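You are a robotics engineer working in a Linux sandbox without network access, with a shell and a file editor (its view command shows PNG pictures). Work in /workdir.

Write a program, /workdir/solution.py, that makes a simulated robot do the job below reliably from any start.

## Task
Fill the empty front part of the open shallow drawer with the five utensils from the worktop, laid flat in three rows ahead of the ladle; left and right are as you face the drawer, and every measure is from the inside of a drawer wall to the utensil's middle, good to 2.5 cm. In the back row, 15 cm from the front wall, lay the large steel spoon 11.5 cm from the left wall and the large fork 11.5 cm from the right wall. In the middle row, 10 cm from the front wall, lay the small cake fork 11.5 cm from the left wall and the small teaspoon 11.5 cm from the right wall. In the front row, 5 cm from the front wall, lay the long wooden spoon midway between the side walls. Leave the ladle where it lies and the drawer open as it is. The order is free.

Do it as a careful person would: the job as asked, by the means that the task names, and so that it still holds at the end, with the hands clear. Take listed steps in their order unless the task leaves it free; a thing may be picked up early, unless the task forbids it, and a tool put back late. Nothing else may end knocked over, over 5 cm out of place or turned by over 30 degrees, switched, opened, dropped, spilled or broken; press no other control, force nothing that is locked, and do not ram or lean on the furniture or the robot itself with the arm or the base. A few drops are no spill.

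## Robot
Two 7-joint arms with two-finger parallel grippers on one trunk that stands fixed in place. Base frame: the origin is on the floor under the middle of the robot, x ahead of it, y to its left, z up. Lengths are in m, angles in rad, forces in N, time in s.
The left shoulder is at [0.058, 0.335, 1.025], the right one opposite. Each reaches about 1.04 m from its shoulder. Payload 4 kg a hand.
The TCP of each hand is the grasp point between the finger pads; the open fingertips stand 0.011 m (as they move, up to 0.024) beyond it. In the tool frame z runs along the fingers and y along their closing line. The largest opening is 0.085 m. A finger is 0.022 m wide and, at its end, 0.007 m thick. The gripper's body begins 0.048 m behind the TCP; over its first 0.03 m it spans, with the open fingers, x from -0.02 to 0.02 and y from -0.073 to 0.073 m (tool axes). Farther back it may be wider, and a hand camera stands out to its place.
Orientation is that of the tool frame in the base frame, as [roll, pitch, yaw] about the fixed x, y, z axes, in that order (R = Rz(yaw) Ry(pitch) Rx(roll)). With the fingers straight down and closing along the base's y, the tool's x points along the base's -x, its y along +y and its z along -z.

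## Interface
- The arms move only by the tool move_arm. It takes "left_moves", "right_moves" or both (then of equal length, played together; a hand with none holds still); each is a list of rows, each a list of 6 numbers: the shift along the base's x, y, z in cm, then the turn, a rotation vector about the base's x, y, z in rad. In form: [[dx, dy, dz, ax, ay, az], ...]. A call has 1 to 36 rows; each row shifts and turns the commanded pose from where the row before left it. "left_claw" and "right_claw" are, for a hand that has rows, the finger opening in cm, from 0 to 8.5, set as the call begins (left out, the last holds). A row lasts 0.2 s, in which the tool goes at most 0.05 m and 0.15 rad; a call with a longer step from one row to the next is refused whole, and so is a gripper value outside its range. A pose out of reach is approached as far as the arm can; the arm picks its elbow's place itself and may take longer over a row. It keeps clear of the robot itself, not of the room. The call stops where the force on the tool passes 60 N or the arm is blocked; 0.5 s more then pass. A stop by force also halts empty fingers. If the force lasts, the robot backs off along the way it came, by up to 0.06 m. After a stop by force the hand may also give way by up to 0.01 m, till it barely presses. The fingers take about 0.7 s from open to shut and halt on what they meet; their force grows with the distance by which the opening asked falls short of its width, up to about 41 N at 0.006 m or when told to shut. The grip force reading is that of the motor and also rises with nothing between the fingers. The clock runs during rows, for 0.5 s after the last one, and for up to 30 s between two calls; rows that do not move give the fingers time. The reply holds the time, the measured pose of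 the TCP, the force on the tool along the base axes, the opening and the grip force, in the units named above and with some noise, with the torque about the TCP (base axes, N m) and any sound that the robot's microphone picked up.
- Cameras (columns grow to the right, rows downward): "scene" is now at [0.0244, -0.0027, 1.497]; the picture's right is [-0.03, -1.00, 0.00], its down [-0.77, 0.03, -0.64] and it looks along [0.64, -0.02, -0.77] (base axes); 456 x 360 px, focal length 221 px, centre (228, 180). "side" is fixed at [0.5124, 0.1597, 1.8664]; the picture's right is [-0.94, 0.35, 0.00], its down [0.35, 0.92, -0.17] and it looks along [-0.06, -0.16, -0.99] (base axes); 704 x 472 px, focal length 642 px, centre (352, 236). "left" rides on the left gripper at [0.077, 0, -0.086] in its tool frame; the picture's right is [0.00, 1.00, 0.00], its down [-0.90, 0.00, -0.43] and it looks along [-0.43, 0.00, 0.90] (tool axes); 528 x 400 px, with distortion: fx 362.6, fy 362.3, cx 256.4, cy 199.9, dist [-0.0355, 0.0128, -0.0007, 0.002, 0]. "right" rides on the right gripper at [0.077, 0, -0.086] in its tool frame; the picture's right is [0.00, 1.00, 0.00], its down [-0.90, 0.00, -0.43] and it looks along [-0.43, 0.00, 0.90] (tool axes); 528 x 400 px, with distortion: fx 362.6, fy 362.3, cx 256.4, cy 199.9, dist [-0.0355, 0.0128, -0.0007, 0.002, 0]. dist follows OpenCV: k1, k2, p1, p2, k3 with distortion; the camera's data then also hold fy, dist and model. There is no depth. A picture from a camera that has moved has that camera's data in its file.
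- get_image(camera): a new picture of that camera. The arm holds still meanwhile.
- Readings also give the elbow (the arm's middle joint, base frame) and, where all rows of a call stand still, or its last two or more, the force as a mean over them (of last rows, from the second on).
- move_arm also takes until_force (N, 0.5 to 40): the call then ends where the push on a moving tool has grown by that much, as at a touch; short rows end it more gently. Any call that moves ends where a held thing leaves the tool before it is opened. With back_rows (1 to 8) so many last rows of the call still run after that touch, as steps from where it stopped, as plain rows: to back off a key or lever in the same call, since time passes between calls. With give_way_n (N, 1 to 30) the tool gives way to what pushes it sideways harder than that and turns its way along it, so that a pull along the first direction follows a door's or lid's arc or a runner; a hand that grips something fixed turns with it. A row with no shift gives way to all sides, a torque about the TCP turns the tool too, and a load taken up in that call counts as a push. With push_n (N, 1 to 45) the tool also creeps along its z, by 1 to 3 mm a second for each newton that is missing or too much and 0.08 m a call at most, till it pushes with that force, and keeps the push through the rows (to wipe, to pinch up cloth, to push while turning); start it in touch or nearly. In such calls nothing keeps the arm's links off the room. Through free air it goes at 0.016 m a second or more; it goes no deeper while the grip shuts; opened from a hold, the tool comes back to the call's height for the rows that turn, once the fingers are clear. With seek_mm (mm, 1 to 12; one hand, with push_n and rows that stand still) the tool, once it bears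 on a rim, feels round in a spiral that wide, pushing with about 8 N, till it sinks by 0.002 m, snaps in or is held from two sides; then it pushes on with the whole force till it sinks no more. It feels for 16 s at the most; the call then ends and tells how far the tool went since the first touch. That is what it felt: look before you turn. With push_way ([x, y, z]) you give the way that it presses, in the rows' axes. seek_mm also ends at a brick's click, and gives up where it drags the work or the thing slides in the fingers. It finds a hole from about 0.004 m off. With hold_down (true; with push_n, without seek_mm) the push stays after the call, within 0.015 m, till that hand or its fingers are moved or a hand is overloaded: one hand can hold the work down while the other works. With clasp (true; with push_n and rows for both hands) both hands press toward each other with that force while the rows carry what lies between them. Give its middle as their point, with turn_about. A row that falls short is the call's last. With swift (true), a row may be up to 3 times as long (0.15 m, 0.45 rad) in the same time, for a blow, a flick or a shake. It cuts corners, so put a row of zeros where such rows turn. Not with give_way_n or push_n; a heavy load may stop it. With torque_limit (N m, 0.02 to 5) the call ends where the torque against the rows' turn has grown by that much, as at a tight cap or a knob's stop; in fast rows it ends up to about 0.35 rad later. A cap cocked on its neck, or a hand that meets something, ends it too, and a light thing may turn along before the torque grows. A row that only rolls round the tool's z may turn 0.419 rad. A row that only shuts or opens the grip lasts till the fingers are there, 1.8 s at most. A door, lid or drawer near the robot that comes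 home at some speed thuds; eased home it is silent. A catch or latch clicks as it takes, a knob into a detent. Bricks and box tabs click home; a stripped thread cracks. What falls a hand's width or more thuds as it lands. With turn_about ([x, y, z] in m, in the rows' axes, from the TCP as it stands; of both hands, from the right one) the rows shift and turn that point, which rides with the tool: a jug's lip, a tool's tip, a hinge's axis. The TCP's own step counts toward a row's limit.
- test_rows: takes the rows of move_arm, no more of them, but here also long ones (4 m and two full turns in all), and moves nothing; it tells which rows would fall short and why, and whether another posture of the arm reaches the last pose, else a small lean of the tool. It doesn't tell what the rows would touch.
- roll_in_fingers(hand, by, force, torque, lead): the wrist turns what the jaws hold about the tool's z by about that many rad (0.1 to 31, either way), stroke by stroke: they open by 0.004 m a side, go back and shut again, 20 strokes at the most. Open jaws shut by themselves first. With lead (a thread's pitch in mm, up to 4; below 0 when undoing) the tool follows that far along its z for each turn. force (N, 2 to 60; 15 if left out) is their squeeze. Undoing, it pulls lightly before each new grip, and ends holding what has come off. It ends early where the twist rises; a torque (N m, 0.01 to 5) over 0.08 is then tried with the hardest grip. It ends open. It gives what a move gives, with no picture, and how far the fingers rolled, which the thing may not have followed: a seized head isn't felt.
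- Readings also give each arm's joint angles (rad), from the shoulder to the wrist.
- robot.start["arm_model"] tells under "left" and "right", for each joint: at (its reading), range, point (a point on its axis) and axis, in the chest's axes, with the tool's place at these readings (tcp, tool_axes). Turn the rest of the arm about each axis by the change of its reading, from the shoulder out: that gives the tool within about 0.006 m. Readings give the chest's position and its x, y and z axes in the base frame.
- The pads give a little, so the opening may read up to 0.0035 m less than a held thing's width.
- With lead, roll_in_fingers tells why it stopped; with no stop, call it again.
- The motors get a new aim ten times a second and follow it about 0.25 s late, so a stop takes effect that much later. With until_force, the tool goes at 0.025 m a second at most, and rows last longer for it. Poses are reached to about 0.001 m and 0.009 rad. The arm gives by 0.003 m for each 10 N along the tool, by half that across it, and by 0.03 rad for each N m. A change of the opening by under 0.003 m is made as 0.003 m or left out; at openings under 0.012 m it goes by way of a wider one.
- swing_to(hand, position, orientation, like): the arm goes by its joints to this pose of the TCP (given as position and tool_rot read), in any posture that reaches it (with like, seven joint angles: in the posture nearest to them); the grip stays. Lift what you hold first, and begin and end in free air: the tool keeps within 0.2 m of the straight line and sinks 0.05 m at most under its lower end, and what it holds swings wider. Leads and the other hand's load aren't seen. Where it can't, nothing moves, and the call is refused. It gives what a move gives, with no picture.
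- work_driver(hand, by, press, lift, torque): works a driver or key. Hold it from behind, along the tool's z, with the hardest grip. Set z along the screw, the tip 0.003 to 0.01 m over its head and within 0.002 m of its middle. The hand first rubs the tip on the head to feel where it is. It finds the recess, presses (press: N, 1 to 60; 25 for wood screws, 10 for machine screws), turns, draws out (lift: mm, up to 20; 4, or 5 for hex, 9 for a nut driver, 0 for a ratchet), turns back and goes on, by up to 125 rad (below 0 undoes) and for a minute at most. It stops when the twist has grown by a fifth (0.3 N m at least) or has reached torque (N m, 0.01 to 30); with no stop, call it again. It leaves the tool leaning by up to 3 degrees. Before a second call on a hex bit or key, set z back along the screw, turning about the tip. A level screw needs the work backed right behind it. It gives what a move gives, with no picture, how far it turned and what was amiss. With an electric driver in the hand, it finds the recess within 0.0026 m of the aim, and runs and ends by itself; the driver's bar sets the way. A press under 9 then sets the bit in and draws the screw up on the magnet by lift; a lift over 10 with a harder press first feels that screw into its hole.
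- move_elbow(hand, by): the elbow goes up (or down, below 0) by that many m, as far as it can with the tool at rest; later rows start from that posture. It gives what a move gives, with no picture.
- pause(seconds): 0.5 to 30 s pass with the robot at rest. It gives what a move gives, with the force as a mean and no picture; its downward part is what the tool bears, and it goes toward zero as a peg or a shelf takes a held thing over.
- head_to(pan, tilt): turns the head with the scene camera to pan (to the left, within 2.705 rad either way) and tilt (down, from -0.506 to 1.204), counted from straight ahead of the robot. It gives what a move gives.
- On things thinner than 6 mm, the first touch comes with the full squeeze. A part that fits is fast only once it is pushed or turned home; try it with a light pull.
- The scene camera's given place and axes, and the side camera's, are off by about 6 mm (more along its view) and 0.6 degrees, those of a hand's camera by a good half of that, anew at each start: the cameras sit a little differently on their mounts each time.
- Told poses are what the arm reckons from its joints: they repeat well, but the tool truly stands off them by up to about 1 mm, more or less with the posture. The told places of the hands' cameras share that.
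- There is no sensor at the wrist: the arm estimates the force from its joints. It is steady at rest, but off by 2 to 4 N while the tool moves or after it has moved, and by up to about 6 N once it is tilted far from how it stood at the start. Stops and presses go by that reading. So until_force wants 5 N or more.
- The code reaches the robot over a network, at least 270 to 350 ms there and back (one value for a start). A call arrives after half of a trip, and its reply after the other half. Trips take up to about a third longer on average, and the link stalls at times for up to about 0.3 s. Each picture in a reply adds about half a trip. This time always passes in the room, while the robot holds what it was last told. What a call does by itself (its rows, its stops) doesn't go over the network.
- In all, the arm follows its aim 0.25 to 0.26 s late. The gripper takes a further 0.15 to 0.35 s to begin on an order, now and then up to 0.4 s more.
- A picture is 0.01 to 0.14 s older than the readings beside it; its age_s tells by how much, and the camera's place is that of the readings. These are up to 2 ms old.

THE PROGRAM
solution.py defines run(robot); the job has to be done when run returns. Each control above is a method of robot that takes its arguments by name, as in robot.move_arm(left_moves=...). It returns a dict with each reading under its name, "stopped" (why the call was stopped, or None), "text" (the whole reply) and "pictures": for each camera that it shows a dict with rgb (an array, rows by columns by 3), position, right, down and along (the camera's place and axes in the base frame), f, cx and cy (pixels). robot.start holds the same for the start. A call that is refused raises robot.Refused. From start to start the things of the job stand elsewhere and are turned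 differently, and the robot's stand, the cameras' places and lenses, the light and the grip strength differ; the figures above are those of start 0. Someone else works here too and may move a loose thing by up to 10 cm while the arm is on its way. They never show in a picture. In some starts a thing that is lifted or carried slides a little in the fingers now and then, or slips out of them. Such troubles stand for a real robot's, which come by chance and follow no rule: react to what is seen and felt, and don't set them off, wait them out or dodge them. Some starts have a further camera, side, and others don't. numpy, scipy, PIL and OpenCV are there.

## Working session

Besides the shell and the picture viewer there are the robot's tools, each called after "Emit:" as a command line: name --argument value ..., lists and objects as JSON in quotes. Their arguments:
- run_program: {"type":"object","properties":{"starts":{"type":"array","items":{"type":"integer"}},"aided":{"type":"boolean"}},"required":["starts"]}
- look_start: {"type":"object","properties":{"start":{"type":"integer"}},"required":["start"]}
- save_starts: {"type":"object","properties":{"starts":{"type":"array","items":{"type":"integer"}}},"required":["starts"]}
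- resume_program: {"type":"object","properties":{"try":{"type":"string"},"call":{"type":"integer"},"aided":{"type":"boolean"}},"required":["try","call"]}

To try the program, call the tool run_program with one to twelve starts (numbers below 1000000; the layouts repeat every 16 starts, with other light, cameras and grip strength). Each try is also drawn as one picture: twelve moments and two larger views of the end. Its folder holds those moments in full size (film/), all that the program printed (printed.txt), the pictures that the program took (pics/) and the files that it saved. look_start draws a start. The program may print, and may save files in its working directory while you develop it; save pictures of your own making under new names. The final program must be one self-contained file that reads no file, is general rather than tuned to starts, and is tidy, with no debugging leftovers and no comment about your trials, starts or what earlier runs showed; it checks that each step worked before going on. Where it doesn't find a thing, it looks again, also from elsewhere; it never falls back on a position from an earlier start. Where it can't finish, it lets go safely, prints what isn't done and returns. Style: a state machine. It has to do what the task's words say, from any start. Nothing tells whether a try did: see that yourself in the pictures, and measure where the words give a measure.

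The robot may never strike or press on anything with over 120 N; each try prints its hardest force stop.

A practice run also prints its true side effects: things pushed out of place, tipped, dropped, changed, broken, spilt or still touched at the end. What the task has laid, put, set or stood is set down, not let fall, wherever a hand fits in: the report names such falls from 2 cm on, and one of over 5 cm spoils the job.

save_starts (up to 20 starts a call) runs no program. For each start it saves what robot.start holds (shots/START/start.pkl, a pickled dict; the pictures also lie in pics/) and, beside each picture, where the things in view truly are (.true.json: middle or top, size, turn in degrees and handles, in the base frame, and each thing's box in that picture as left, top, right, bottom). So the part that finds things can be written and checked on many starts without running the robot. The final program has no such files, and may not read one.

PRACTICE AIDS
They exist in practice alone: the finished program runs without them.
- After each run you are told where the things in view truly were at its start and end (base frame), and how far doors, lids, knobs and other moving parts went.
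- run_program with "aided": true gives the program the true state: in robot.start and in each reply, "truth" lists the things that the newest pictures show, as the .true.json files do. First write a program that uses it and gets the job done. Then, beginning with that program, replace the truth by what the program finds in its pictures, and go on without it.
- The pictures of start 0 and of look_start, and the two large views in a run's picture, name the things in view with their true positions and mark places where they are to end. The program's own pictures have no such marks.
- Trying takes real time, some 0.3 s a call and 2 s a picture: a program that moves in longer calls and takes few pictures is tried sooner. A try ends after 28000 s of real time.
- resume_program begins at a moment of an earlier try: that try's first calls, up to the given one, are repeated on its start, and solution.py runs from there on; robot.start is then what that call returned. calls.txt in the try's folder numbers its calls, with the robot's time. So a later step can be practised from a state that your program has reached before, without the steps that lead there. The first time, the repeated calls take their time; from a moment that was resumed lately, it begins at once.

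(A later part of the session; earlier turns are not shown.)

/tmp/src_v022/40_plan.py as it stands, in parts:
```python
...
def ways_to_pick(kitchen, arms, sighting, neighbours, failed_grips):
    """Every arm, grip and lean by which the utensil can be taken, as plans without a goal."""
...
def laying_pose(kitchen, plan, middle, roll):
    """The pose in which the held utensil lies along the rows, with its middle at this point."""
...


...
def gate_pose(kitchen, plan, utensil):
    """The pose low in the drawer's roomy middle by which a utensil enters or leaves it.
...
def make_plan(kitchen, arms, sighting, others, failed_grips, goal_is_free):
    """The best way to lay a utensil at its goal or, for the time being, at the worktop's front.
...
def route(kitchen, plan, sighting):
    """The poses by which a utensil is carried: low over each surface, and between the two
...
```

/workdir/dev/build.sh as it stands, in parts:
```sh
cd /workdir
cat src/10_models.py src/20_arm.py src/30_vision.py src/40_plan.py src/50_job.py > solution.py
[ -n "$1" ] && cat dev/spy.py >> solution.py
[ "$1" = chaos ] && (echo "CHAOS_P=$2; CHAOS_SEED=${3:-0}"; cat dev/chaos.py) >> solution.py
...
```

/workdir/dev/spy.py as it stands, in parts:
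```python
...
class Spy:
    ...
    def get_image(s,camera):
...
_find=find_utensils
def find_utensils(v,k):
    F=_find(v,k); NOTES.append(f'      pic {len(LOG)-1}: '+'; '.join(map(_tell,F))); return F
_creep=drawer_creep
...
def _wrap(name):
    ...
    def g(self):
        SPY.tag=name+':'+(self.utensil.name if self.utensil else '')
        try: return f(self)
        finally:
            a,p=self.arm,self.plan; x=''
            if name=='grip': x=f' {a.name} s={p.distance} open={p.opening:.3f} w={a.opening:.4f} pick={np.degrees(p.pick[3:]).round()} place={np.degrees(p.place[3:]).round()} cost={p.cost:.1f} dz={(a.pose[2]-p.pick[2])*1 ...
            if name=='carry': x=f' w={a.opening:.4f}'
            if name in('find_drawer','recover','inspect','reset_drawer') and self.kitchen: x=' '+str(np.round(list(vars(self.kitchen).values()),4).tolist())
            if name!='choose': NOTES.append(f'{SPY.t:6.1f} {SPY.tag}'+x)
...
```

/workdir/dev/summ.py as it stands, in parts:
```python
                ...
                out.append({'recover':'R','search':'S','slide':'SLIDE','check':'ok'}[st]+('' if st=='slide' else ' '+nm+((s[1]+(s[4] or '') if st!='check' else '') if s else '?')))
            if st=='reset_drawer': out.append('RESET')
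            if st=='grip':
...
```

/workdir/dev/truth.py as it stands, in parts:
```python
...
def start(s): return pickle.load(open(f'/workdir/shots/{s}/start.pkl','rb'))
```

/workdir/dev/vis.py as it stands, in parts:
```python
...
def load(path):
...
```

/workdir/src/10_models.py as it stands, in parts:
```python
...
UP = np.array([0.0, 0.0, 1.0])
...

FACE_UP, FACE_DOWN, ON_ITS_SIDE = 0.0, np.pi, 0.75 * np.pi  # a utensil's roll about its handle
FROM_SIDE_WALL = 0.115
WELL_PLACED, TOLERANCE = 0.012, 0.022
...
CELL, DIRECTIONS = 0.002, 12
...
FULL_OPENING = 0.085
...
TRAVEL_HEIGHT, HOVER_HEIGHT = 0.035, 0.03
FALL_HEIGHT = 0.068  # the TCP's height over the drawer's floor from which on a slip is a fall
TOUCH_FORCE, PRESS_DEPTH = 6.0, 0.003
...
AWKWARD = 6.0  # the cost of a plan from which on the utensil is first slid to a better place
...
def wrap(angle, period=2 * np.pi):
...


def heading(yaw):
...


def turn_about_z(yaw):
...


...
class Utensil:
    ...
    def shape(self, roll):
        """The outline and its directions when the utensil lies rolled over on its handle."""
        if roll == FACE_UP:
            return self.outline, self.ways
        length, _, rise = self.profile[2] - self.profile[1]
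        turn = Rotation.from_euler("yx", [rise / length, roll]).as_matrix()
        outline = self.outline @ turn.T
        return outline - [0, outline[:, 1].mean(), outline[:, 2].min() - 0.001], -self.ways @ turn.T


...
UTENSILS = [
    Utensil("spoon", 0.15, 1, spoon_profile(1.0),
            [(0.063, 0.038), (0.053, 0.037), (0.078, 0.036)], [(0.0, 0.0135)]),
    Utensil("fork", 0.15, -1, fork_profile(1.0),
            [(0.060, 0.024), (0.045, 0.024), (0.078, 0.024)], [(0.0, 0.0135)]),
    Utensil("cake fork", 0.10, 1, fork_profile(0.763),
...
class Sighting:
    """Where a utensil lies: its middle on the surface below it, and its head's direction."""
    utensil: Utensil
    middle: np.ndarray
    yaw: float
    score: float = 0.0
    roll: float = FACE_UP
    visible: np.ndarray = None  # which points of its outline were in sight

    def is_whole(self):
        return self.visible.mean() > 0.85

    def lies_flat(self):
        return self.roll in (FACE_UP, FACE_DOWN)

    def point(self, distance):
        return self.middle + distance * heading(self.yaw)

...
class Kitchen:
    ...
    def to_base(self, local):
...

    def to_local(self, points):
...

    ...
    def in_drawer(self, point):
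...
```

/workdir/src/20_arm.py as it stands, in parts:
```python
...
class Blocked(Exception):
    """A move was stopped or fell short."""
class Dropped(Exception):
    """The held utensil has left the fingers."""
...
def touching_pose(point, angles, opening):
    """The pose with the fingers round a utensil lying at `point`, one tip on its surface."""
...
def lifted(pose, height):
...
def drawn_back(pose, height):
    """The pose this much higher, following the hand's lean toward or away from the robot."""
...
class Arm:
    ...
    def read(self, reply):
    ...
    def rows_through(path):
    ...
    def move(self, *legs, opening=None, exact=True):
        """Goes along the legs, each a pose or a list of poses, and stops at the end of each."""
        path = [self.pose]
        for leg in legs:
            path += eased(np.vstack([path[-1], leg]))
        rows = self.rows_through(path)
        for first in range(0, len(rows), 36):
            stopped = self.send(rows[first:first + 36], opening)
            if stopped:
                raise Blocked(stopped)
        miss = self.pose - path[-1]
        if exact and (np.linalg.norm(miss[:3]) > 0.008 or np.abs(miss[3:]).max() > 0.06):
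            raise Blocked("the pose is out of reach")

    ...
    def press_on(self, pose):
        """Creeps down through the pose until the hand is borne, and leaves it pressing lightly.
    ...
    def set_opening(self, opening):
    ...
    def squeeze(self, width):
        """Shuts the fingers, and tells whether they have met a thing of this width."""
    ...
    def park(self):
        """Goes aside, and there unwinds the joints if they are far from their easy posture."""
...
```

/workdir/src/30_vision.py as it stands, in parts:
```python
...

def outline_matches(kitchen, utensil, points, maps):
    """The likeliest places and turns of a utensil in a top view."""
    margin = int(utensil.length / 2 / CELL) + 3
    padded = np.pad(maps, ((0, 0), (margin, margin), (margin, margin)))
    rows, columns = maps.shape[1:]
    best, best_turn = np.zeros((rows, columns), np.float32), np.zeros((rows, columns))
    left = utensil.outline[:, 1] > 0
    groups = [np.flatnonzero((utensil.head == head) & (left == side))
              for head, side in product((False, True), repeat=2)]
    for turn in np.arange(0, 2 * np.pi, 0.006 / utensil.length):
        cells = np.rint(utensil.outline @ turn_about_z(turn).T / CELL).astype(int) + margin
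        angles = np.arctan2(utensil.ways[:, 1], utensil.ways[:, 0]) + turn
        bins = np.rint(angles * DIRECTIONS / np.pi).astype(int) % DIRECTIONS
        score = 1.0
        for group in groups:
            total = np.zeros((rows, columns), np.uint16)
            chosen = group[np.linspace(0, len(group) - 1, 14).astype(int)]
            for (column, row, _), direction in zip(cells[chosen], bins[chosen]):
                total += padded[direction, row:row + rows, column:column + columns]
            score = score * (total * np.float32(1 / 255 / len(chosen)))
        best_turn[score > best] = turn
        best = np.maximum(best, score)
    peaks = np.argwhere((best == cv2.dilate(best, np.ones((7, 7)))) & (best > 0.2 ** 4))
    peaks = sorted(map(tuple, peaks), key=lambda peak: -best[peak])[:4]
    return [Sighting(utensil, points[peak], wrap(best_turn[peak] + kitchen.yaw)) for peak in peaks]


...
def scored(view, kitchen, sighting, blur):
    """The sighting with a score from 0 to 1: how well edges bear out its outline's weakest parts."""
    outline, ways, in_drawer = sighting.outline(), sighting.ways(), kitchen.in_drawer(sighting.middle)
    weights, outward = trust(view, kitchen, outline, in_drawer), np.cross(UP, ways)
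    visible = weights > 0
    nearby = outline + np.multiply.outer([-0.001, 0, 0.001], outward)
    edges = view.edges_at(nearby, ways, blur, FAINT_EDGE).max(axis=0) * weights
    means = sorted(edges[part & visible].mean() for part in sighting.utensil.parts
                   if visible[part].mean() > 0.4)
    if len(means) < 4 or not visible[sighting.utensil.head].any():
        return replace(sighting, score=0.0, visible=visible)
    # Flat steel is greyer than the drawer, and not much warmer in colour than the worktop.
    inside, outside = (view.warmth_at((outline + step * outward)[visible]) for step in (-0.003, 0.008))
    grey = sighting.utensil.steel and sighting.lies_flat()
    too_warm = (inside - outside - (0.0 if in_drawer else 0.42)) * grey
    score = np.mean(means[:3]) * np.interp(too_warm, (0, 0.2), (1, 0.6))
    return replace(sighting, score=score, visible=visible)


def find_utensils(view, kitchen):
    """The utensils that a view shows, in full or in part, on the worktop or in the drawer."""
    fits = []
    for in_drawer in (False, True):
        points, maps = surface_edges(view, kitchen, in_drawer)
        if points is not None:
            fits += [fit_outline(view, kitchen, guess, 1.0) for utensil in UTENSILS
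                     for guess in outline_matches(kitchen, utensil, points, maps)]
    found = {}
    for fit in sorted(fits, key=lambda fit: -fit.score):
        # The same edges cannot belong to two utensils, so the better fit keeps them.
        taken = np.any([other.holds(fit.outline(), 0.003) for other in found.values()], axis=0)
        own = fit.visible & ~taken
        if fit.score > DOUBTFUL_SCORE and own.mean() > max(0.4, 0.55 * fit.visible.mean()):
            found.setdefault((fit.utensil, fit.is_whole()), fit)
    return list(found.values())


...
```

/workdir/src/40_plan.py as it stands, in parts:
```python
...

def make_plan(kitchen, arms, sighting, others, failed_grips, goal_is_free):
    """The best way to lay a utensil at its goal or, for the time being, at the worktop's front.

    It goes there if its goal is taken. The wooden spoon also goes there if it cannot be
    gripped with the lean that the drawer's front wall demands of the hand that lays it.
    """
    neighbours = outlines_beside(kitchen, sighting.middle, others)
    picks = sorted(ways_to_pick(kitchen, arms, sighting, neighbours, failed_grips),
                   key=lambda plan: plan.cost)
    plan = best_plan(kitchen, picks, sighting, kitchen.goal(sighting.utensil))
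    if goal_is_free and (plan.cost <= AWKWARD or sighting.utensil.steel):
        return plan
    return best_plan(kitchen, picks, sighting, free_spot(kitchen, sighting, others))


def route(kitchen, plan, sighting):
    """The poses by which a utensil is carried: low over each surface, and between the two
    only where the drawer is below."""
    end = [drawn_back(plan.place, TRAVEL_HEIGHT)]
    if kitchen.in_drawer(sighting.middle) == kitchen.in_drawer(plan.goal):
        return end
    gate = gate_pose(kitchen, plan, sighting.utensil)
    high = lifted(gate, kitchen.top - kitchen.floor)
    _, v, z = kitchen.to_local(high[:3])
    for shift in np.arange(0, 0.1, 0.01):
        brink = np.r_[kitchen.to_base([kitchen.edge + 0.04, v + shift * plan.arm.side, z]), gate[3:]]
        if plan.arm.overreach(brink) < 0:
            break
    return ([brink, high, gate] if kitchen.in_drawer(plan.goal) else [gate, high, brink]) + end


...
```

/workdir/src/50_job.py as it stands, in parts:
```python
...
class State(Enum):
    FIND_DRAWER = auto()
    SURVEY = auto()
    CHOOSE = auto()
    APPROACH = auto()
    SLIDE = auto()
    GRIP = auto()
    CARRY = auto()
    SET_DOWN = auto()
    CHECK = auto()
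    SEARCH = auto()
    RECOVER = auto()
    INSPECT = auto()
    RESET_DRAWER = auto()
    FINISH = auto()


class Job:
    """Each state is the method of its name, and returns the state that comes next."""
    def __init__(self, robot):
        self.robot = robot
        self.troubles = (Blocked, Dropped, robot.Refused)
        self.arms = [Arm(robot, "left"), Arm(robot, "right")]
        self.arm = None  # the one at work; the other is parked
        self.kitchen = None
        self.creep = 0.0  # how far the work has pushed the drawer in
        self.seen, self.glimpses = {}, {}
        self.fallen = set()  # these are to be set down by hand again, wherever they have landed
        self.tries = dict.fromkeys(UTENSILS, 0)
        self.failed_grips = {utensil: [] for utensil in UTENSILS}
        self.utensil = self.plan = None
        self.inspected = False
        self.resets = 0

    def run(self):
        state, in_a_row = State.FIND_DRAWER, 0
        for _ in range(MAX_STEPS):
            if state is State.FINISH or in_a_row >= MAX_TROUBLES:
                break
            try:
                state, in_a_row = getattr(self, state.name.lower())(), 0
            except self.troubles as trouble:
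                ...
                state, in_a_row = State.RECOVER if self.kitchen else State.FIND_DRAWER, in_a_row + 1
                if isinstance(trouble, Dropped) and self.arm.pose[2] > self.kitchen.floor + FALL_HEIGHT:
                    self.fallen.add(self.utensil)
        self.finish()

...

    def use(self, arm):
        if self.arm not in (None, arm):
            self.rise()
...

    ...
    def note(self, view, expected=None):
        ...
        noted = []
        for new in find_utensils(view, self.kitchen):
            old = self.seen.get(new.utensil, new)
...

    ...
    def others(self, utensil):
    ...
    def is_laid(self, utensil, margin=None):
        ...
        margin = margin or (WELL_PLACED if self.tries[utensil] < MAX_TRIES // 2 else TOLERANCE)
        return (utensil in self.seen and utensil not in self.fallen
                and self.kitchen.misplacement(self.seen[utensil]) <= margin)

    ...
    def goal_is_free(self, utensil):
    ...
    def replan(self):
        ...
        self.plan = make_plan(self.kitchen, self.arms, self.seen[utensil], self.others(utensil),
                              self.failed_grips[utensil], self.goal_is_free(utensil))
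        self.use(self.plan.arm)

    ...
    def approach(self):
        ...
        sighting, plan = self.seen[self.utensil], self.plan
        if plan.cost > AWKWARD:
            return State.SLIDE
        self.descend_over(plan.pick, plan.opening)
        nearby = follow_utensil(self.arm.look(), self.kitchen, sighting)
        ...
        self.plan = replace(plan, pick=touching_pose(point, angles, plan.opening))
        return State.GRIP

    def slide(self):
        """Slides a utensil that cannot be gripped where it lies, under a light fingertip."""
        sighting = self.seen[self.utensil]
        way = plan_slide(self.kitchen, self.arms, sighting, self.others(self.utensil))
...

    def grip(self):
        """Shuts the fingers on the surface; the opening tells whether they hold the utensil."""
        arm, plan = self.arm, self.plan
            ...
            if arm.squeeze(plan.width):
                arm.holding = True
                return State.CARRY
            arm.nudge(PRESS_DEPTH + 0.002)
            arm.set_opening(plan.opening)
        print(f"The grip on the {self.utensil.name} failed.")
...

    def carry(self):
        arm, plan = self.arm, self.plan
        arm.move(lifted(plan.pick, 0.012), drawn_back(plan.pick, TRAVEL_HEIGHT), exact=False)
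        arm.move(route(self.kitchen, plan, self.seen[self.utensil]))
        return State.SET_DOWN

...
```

```bash
cd /workdir; python3 - <<'E'
def sub(path, old, new):
    s=open(path).read()
    assert s.count(old)==1,(path,old,s.count(old))
    open(path,'w').write(s.replace(old,new))
M='src/10_models.py';A='src/20_arm.py';V='src/30_vision.py';P='src/40_plan.py';J='src/50_job.py'
sub(M,'''FACE_UP, FACE_DOWN, ON_ITS_SIDE = 0.0, np.pi, 0.75 * np.pi  # a utensil's roll about its handle
''','')
sub(M,'''FALL_HEIGHT =''','''TURNING_HEIGHT = 0.10
ON_ITS_SIDE = 0.8 * np.pi  # the roll about its handle at which a fallen fork may come to rest
NECK_ARCH = 0.005  # a neck stands higher than this unless the utensil lies face down
HEAD_DROP = 0.012  # from the plane of a steel handle to the underside of its head
FALL_HEIGHT =''')
sub(M,'''        if roll == FACE_UP:
''','''        if not roll:
''')
sub(M,'''    roll: float = FACE_UP
''','''    roll: float = 0.0  # zero if it lies flat, face up or down
''')
sub(M,'''    def lies_flat(self):
        return self.roll in (FACE_UP, FACE_DOWN)

''','')
sub(V,'''sighting.utensil.steel and sighting.lies_flat()''','''sighting.utensil.steel and not sighting.roll''')
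sub(V,'''def outline_matches(kitchen, utensil, points, maps):
    """The likeliest places and turns of a utensil in a top view."""
''','''def outline_matches(kitchen, utensil, roll, points, maps):
    """The likeliest places and turns of a utensil in a top view."""
    outline, ways = utensil.shape(roll)
''')
sub(V,'''np.rint(utensil.outline @ turn_about_z(turn).T / CELL)''','''np.rint(outline @ turn_about_z(turn).T / CELL)''')
sub(V,'''np.arctan2(utensil.ways[:, 1], utensil.ways[:, 0]) + turn''','''np.arctan2(ways[:, 1], ways[:, 0]) + turn''')
sub(V,'''    return [Sighting(utensil, points[peak], wrap(best_turn[peak] + kitchen.yaw)) for peak in peaks]
''','''    return [Sighting(utensil, points[peak], wrap(best_turn[peak] + kitchen.yaw), roll=roll)
            for peak in peaks]
''')
sub(V,'''def find_utensils(view, kitchen):
    """The utensils that a view shows, in full or in part, on the worktop or in the drawer."""
    fits = []
''','''def find_utensils(view, kitchen, upset):
    """The utensils that a view shows, in full or in part, on the worktop or in the drawer.

    Forks that are among the upset ones are also looked for lying on their sides.
    """
    shapes = [(utensil, 0.0) for utensil in UTENSILS]
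    shapes += product([utensil for utensil in upset if "fork" in utensil.name], (ON_ITS_SIDE, -ON_ITS_SIDE))
    fits = []
''')
sub(V,'''for utensil in UTENSILS
                     for guess in outline_matches(kitchen, utensil, points, maps)]''','''for shape in shapes
                     for guess in outline_matches(kitchen, *shape, points, maps)]''')

sub(A,'''        miss = self.pose - path[-1]
        if exact and (np.linalg.norm(miss[:3]) > 0.008 or np.abs(miss[3:]).max() > 0.06):
''','''        centimetres, turn = np.linalg.norm(self.rows_through([self.pose, path[-1]]).reshape(2, 3), axis=1)
        if exact and (centimetres > 0.8 or turn > 0.07):
''')

sub(P,'''def make_plan(kitchen, arms, sighting, others, failed_grips, goal_is_free):
''','''def make_plan(kitchen, arms, sighting, others, failed_grips, goal_is_free, face_down):
''')
sub(P,'''    gripped with the lean that the drawer's front wall demands of the hand that lays it.
''','''    gripped with the lean that the drawer's front wall demands of the hand that lays it.
    What lies face down is taken so that its handle can be offered to the other hand.
''')
sub(P,'''    picks = sorted(ways_to_pick(kitchen, arms, sighting, neighbours, failed_grips),
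                   key=lambda plan: plan.cost)
''','''    picks = sorted((plan for plan in ways_to_pick(kitchen, arms, sighting, neighbours, failed_grips)
                    if not face_down or (plan.flipped and plan.distance > 0)), key=lambda plan: plan.cost)
''')
sub(P,'''def route(kitchen, plan, sighting):
    """The poses by which a utensil is carried: low over each surface, and between the two
    only where the drawer is below."""
    end = [drawn_back(plan.place, TRAVEL_HEIGHT)]
    if kitchen.in_drawer(sighting.middle) == kitchen.in_drawer(plan.goal):
        return end
    gate = gate_pose(kitchen, plan, sighting.utensil)
''','''def route(kitchen, plan, utensil, start, end):
    """The poses by which a utensil is carried from over one pose to over another: low over
    each surface, and between the two only where the drawer is below."""
    last = [drawn_back(end, TRAVEL_HEIGHT)]
    if kitchen.in_drawer(start) == kitchen.in_drawer(end):
        return last
    gate = gate_pose(kitchen, plan, utensil)
''')
sub(P,'''    return ([brink, high, gate] if kitchen.in_drawer(plan.goal) else [gate, high, brink]) + end
''','''    return ([brink, high, gate] if kitchen.in_drawer(end) else [gate, high, brink]) + last


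def turning_poses(kitchen, plan, utensil, helper):
    """The pose in which a utensil is offered over the worktop, and those of the level hand that
    turns it over by the handle: waiting, taking, having turned, and drawn away."""
    middle = kitchen.to_base([kitchen.edge + 0.10, 0.0, kitchen.top + TURNING_HEIGHT])
    yaw = helper.inward + kitchen.yaw
    handle = middle - heading(yaw) * (utensil.length / 2 - 0.02) + 0.001 * UP
    roll = np.radians(86) * helper.side  # a full right angle would leave yaw and tilt undefined
    return laying_pose(kitchen, plan, middle, 0.0), [
        np.r_[handle - back * heading(yaw), yaw, way * roll, np.pi / 2]
        for back, way in ((0.07, 1), (0, 1), (0, -1), (0.07, -1))]
''')

sub(J,'''    GRIP = auto()
    CARRY = auto()
''','''    FEEL = auto()
    GRIP = auto()
    TURN_OVER = auto()
    CARRY = auto()
''')
sub(J,'''        self.tries = dict''','''        self.upset = set()  # these may have turned over
        self.face_down = set()
        self.tries = dict''')
sub(J,'''                if isinstance(trouble, Dropped) and self.arm.pose[2] > self.kitchen.floor + FALL_HEIGHT:
                    self.fallen.add(self.utensil)
''','''                if isinstance(trouble, Dropped):
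                    self.note_slip()
''')
sub(J,'''    def use(self, arm):
''','''    def note_slip(self):
        """A utensil that slips may turn over; from a height, so may those that it strikes."""
        struck = [self.utensil]
        if self.arm.pose[2] > self.kitchen.floor + FALL_HEIGHT:
            self.fallen.add(self.utensil)
            if self.kitchen.to_local(self.arm.pose[:3])[0] < self.kitchen.edge + 0.02:
                struck += [other.utensil for other in self.others(self.utensil)
                           if self.kitchen.in_drawer(other.middle)]
        self.upset.update(utensil for utensil in struck if utensil.steel)
        self.face_down -= self.upset

    def use(self, arm):
''')
sub(J,'''find_utensils(view, self.kitchen):''','''find_utensils(view, self.kitchen, self.upset):''')
sub(J,'''        return (utensil in self.seen and utensil not in self.fallen
''','''        return (utensil in self.seen and utensil not in self.fallen | self.upset | self.face_down
''')
sub(J,'''                              self.failed_grips[utensil], self.goal_is_free(utensil))
''','''                              self.failed_grips[utensil], self.goal_is_free(utensil),
                              utensil in self.face_down)
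''')
sub(J,'''        if plan.cost > AWKWARD:
            return State.SLIDE
''','''        if plan.cost > AWKWARD or sighting.roll:
            return State.SLIDE
''')
sub(J,'''        return State.GRIP

''','''        return State.FEEL if self.utensil in self.upset else State.GRIP

''')
sub(J,'''        """Slides a utensil that cannot be gripped where it lies, under a light fingertip."""
''','''        """Slides a utensil that cannot be gripped as it lies; the fingertips also press it flat."""
''')
sub(J,'''    def grip(self):
''','''    def feel(self):
        """Touches the surface on both sides of the neck, then the neck, to tell which face is up."""
        arm, neck = self.arm, self.seen[self.utensil].point(0.05 * self.utensil.length)
        heights = []
        for opening in (0.022, 0.0):
            pose = touching_pose(neck, self.plan.pick[3:], opening)
            arm.move(drawn_back(pose, 0.02), opening=opening)
            if not arm.press_on(pose):
                raise Blocked("nothing was felt under the fingers")
            heights.append(arm.pose[2] - pose[2])
            arm.move(drawn_back(pose, 0.02))
        self.upset.remove(self.utensil)
        self.HEIGHTS = heights
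        if heights[1] - heights[0] < NECK_ARCH:
            print(f"The {self.utensil.name} lies face down.")
            self.face_down.add(self.utensil)
        return State.APPROACH

    def grip(self):
''')
sub(J,'''                arm.holding = True
                return State.CARRY
''','''                arm.holding = True
                arm.move(lifted(plan.pick, 0.012), drawn_back(plan.pick, TRAVEL_HEIGHT), exact=False)
                return State.TURN_OVER if self.utensil in self.face_down else State.CARRY
''')
sub(J,'''    def carry(self):
        arm, plan = self.arm, self.plan
        arm.move(lifted(plan.pick, 0.012), drawn_back(plan.pick, TRAVEL_HEIGHT), exact=False)
        arm.move(route(self.kitchen, plan, self.seen[self.utensil]))
''','''    def turn_over(self):
        """The other hand takes the utensil by its handle, turns it face up and hands it back."""
        arm, plan = self.arm, self.plan
        helper = next(other for other in self.arms if other is not arm)
        offer, (waiting, taking, turned, away) = turning_poses(self.kitchen, plan, self.utensil, helper)
        try:
            helper.move(lifted(waiting, 0.08), opening=0.05)
            arm.move(route(self.kitchen, plan, self.utensil, plan.pick, offer)[:-1] + [offer])
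            helper.move(waiting, taking)
            arm.holding = False
            helper.set_opening(0.0)
            arm.set_opening(FULL_OPENING)
            helper.move(turned)
            arm.move(lifted(offer, -HEAD_DROP))
            arm.holding = arm.squeeze(plan.width)
            if not arm.holding:
                raise Dropped("the utensil was not handed back")
        finally:
            helper.set_opening(0.05)
            helper.move(np.r_[away[:3], helper.pose[3:]], exact=False)
            helper.park()
        self.face_down.remove(self.utensil)
        self.upset.add(self.utensil)
        self.origin = offer
        return State.CARRY

    def carry(self):
        self.arm.move(route(self.kitchen, self.plan, self.utensil, self.origin, self.plan.place))
''')
sub(J,'''                arm.holding = True
                arm.move(''','''                arm.holding, self.origin = True, plan.pick
                arm.move(''')
s=open('dev/spy.py').read()
s=s.replace("def find_utensils(v,k):\n    F=_find(v,k);","def find_utensils(v,k,up):\n    F=_find(v,k,up);")
s=s.replace("""{s.score:.2f}{e}\"""","""{s.score:.2f}{e}"+(' side' if s.roll else '')""")
s=s.replace("""            if name=='carry':""","""            if name=='feel': x=' h='+str(np.round(np.array(getattr(self,'HEIGHTS',[]))*1000,1))+' t'+str(SPY.truth.get(self.utensil.name,{}).get('tilt'))
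            if name in('carry','turn_over'):""")
s=s.replace("""name=='carry': x""","""name in('carry','turn_over'): x""")
open('dev/spy.py','w').write(s)
s=open('dev/summ.py').read()
s=s.replace("""            if st=='reset_drawer'""","""            if st=='feel': out.append('FEEL '+nm+l.split('h=')[1].replace(' ',',').replace(',t',' t'))
            if st=='turn_over': out.append('TURN '+l.split('w=')[1])
            if st=='reset_drawer'""")
open('dev/summ.py','w').write(s)
E
grep -n "carry" dev/spy.py; sh dev/build.sh spy; python3 - <<'E'
import pickle
s=pickle.load(open('/workdir/shots/0/start.pkl','rb'))
print([[round(x,2) for x in r] for r in s['arm_model']['left']['range']])
E
cat dev/resume_relay.py | head -30; grep -n "get_image" runs/024_start209/calls.txt | sed -n 8,14p | cut -c1-100; head -16 runs/024_start209/notes.txt | cut -c1-150
```

```text
46:            if name in('carry','turn_over'): x=f' w={a.opening:.4f}'
[[-3.05, 3.05], [-2.2, 2.2], [-3.05, 3.05], [0.03, 2.53], [-3.05, 3.05], [-2.04, 2.04], [-3.05, 3.05]]

def run(robot):
    global SPY,JOB,TRAVEL_HEIGHT
    if 'arm_model' not in robot.start:
        robot.start['arm_model']={'left':{'point':[None,[0.058,0.335,0.0]]},'right':{'point':[None,[0.058,-0.335,0.0]]}}
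    SPY=Spy(robot); JOB=J=Job(SPY)
    J.kitchen=Kitchen(0.2571, -0.0003, 0.0011, 0.7631, 0.8991, 0.2234); J.arm=J.arms[0]; u=J.utensil=UTENSILS[2]
    v=J.arm.look(); calibrate_camera(J.arm,[v]); J.note(v); J.fallen.add(u)
    for o in UTENSILS:
        if o is not u: J.tries[o]=MAX_TRIES
    TRAVEL_HEIGHT=LIFT
    J.find_drawer=lambda: State.CHOOSE
    J.inspect=lambda: State.FINISH
    sd=J.set_down
    def set_down():
        SPY.get_image(J.arm.name); t=SPY.truth[u.name]; print('held',t['centre'],t['tilt'],t['yaw'],J.arm.pose.round(3),J.arm.opening); return sd()
    J.set_down=set_down
    try: J.run()
    finally:
        pickle.dump(LOG,open('log.pkl','wb')); pickle.dump(TRACE,open('trace.pkl','wb')); open('notes.txt','w').write('\n'.join(NOTES)+'\n')
22:22 85.4 s get_image
24:24 90.3 s get_image
33:33 107.5 s get_image
36:36 117.3 s get_image
38:38 121.9 s get_image
52:52 145.8 s get_image
55:55 156.7 s get_image
   swing left
   swing right
      pic 4: ~cake(303,206,-96) 0.42 e331; cake(103,119,89) 0.30 e432
      pic 4: spoo(309,227,-90) 0.68 e2; fork(378,197,-90) 0.68 e2; ~fork(102,222,178) 0.37 e392
      pic 4: cake(293,-123,-91) 0.61 e2
      pic 4: ~wood(450,-32,-90) 0.90 e3; cake(293,-121,-90) 0.68 e3; teas(393,-61,-90) 0.47 e3
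  58.5 find_drawer: [0.3076, -0.0462, 0.0022, 0.7646, 0.9006, 0.2229]
      pic 5: wood(449,-32,-90) 0.85 e3; teas(393,-62,-89) 0.42 e2
      pic 6: wood(450,-33,-90) 0.90 e3; teas(393,-62,-89) 0.49 e2; cake(293,-120,-90) 0.49 e5
  74.6 survey:
      pic 7: spoo(309,227,-90) 0.63 e2; fork(378,198,-90) 0.61 e3; ~wood(14,139,90) 0.32 e643
      near 8: ~spoo(309,226,-91) 0.67 e2
  90.0 approach:spoon
  97.7 grip:spoon left s=0.063 open=0.056 w=0.0374 pick=[-91.   0.   0.] place=[-90.   8.   0.] cost=0.1 dz=3
   stop 103.1 stopped in row 17 (left hand): the held thing left the tool; the commanded pose is now the
 103.1 carry:spoon w=0.0299
```

```bash
cd /workdir; python3 - <<'E'
def sub(path, old, new):
    s=open(path).read()
    assert s.count(old)==1,(path,old,s.count(old))
    open(path,'w').write(s.replace(old,new))
J='src/50_job.py'
sub(J,'''        try:
            helper.move(lifted(waiting, 0.08), opening=0.05)
            arm.move(route(self.kitchen, plan, self.utensil, plan.pick, offer)[:-1] + [offer])
            helper.move(waiting, taking)
''','''        arm.move(route(self.kitchen, plan, self.utensil, plan.pick, offer)[:-1] + [offer])
        try:
            helper.move([lifted(waiting, 0.06), waiting], taking, opening=0.05)
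''')
E
cat > dev/flip.py <<'E'

# ======== practice only: first turns the steel utensils face down, to rehearse turning them back
FLIP_DONE=set()
_choose=Job.choose
def choose(self):
    s=_choose(self)
    if self.utensil and self.utensil.steel and self.utensil not in FLIP_DONE and self.utensil not in self.upset: self.face_down.add(self.utensil)
    return s
Job.choose=choose
_turn=Job.turn_over
def turn_over(self):
    global HEAD_DROP
    keep=HEAD_DROP
    if self.utensil not in FLIP_DONE: HEAD_DROP=-0.004
    FLIP_DONE.add(self.utensil)
    try: return _turn(self)
    finally:
        HEAD_DROP=keep; SPY.get_image(self.arm.name); t=SPY.truth[self.utensil.name]
        NOTES.append(f"      held {np.round(np.array(t['centre'])-self.arm.pose[:3],3)} tilt {t['tilt']} yaw {t['yaw']}")
Job.turn_over=turn_over
E
cat > dev/build.sh <<'E'
cd /workdir
cat src/10_models.py src/20_arm.py src/30_vision.py src/40_plan.py src/50_job.py > solution.py
[ -n "$1" ] && cat dev/spy.py >> solution.py
[ "$1" = chaos ] && (echo "CHAOS_P=$2; CHAOS_SEED=${3:-0}"; cat dev/chaos.py) >> solution.py
[ "$1" = flip ] && cat dev/flip.py >> solution.py
python3 -c "import solution"
E
sh dev/build.sh flip
```

```text
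(no output)
```

Emit:
run_program --starts '[208]' --aided true

```text
start 208: the program ran to its end; ended at 1449 s after 693 calls; force stops 0; side effects: pressed on worktop with the arm or base; picture: runs/025_start208/film.png
truly, at the start (base frame, m): spoon middle [0.549, 0.116, 0.905], turned -90.0 degrees; pan unit drawer top [0.493, 0.002, 0.764], turned -90.0 degrees; fork middle [0.643, 0.142, 0.905], turned -90.0 degrees; cake fork middle [0.559, -0.132, 0.905], turned -90.0 degrees; teaspoon middle [0.63, -0.12, 0.905], turned -90.0 degrees; wooden spoon middle [0.71, 0.0, 0.908], turned -90.0 degrees; dishwasher power button middle [0.494, -0.303, 0.818], slid to -0.0 (shut 0.0, open 0.004); dishwasher dial middle [0.485, -0.402, 0.818], turned to 0.0 degrees (shut 0.0, open 120.0); utensil drawer middle [0.45, 0.002, 0.784], slid to 0.26 (shut 0.0, open 0.384)
truly, at the end (base frame, m): spoon middle [0.412, 0.112, 0.769], turned -90.0 degrees; pan unit drawer top [0.498, 0.002, 0.764], turned -90.0 degrees; fork middle [0.411, -0.114, 0.769], turned -91.0 degrees; cake fork middle [0.362, 0.11, 0.769], turned -90.0 degrees; teaspoon middle [0.363, -0.114, 0.769], turned -91.0 degrees; wooden spoon middle [0.313, 0.001, 0.772], turned -90.0 degrees; cooker oven dial middle [0.122, 0.582, 0.842], turned to -0.0 degrees (shut 0.0, open 260.0); dishwasher dial middle [0.485, -0.402, 0.818], turned to 0.0 degrees (shut 0.0, open 120.0)
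truly, parts that move: dishwasher power button slides from 0 (shut) to 4 (open) mm: -0 at the start, -0 to -0 on the way, -0 at the end; dishwasher dial turns from 0 (shut) to 120 (open) degrees: 0 at the start, 0 to 0 on the way, 0 at the end; utensil drawer slides from 0 (shut) to 384 (open) mm: 260 at the start, 255.3 to 260 on the way, 255.3 at the end; cooker oven dial turns from 0 (shut) to 260 (open) degrees: -0 at the start, -0 to -0 on the way, -0 at the end; foil drawer slides from 0 (shut) to 384 (open) mm: 0 at the start, 0 to 0 on the way, 0 at the end
TURN_OVER: stopped in row 1 (left hand): the arm was blocked (upper arm on something outside); the commanded pose is now the measured one
TURN_OVER: stopped in row 1 (left hand): the arm was blocked (upper arm on something outside); the commanded pose is now the measured one
TURN_OVER: stopped in row 1 (left hand): the arm was blocked (upper arm on something outside); the commanded pose is now the measured one
TURN_OVER: stopped in row 27 (left hand): the arm was blocked (upper arm on something outside); the commanded pose is now the measured one
TURN_OVER: stopped in row 1 (left hand): the arm was blocked (upper arm on something outside); the commanded pose is now the measured one
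RECOVER: the utensil slipped out of the fingers
TURN_OVER: stopped in row 24 (left hand): the arm was blocked (upper arm on something outside); the commanded pose is now the measured one
TURN_OVER: stopped in row 1 (left hand): the arm was blocked (upper arm on something outside); the commanded pose is now the measured one
TURN_OVER: stopped in row 36 (left hand): the arm was blocked (upper arm on something outside); the commanded pose is now the measured one
TURN_OVER: stopped in row 5 (left hand): the arm was blocked (upper arm on something outside); the commanded pose is now the measured one
TURN_OVER: stopped in row 4 (left hand): the arm was blocked; the commanded pose is now the measured one
TURN_OVER: the utensil slipped out of the fingers
SET_DOWN: the utensil slipped out of the fingers
SET_DOWN: the utensil slipped out of the fingers
TURN_OVER: stopped in row 3 (left hand): the arm was blocked (upper arm on something outside); the commanded pose is now the measured one
TURN_OVER: stopped in row 3 (left hand): the arm was blocked (upper arm on something outside); the commanded pose is now the measured one
TURN_OVER: stopped in row 3 (left hand): the arm was blocked (upper arm on something outside); the commanded pose is now the measured one
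GRIP: the utensil slipped out of the fingers
TURN_OVER: stopped in row 3 (left hand): the arm was blocked (upper arm on something outside); the commanded pose is now the measured one
TURN_OVER: the utensil slipped out of the fingers
All five utensils are laid.
```

```bash
cd /workdir && ls && wc -l src/* && cat dev/build.sh && python3 dev/summ.py 025 | head -80
```

```text
dev
pics
runs
shots
solution.py
src
start0
  252 src/10_models.py
  187 src/20_arm.py
  331 src/30_vision.py
  228 src/40_plan.py
  427 src/50_job.py
 1425 total
cd /workdir
cat src/10_models.py src/20_arm.py src/30_vision.py src/40_plan.py src/50_job.py > solution.py
[ -n "$1" ] && cat dev/spy.py >> solution.py
[ "$1" = chaos ] && (echo "CHAOS_P=$2; CHAOS_SEED=${3:-0}"; cat dev/chaos.py) >> solution.py
[ "$1" = flip ] && cat dev/flip.py >> solution.py
python3 -c "import solution"
025_start208 STOP STOP TURN 0.0376 R spoo? S spoo(292,123,-89) STOP STOP TURN 0.0376 R spoo? S spoo(292,121,-90) STOP STOP TURN 0.0380 R spoo? S spoo(288,120,-90) STOP TURN 0.0376 R spoo? S spoo(290,119,-89) STOP STOP TURN 0.0376 slip R spoo(290,118,-89) R spoo? S spoo(309,17,-115) FEEL spoo[-3.2,,6.4] t0 ok spoo STOP TURN 0.0239 R fork? S fork(386,138,-91) STOP STOP TURN 0.0239 R fork? S fork(385,140,-90) STOP TURN 0.0239 R fork? S fork(385,137,-91) STOP STOP TURN 0.0239 R fork? S fork(386,137,-92) STOP TURN 0.0239 R fork? S fork(386,137,-92) slip TURN 0.0000 R fork? S fork(367,86,-93) FEEL fork[-3.4,,5.9] t0 slip R fork? S fork(148,-110,-90) FEEL fork[-3.2,,6.1] t0 slip R fork(159,-115,-90) SLIDE FEEL fork[-3.2,,6.,] t0 ok fork STOP STOP TURN 0.0184 R cake? S cake(298,-144,-92) STOP STOP TURN 0.0184 R cake? S cake(299,-144,-93) STOP STOP TURN 0.0184 R cake? S cake(299,-145,-94) slip R cake? S cake(300,-145,-96) FEEL cake[-3.2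,,6.,] t0 ok cake STOP STOP TURN 0.0256 R teas? S teas(368,-124,-90) slip TURN 0.0000 R teas? S teas(325,-59,-87) FEEL teas[-3.2,,6.3] t0 ok teas ok wood ok wood
```

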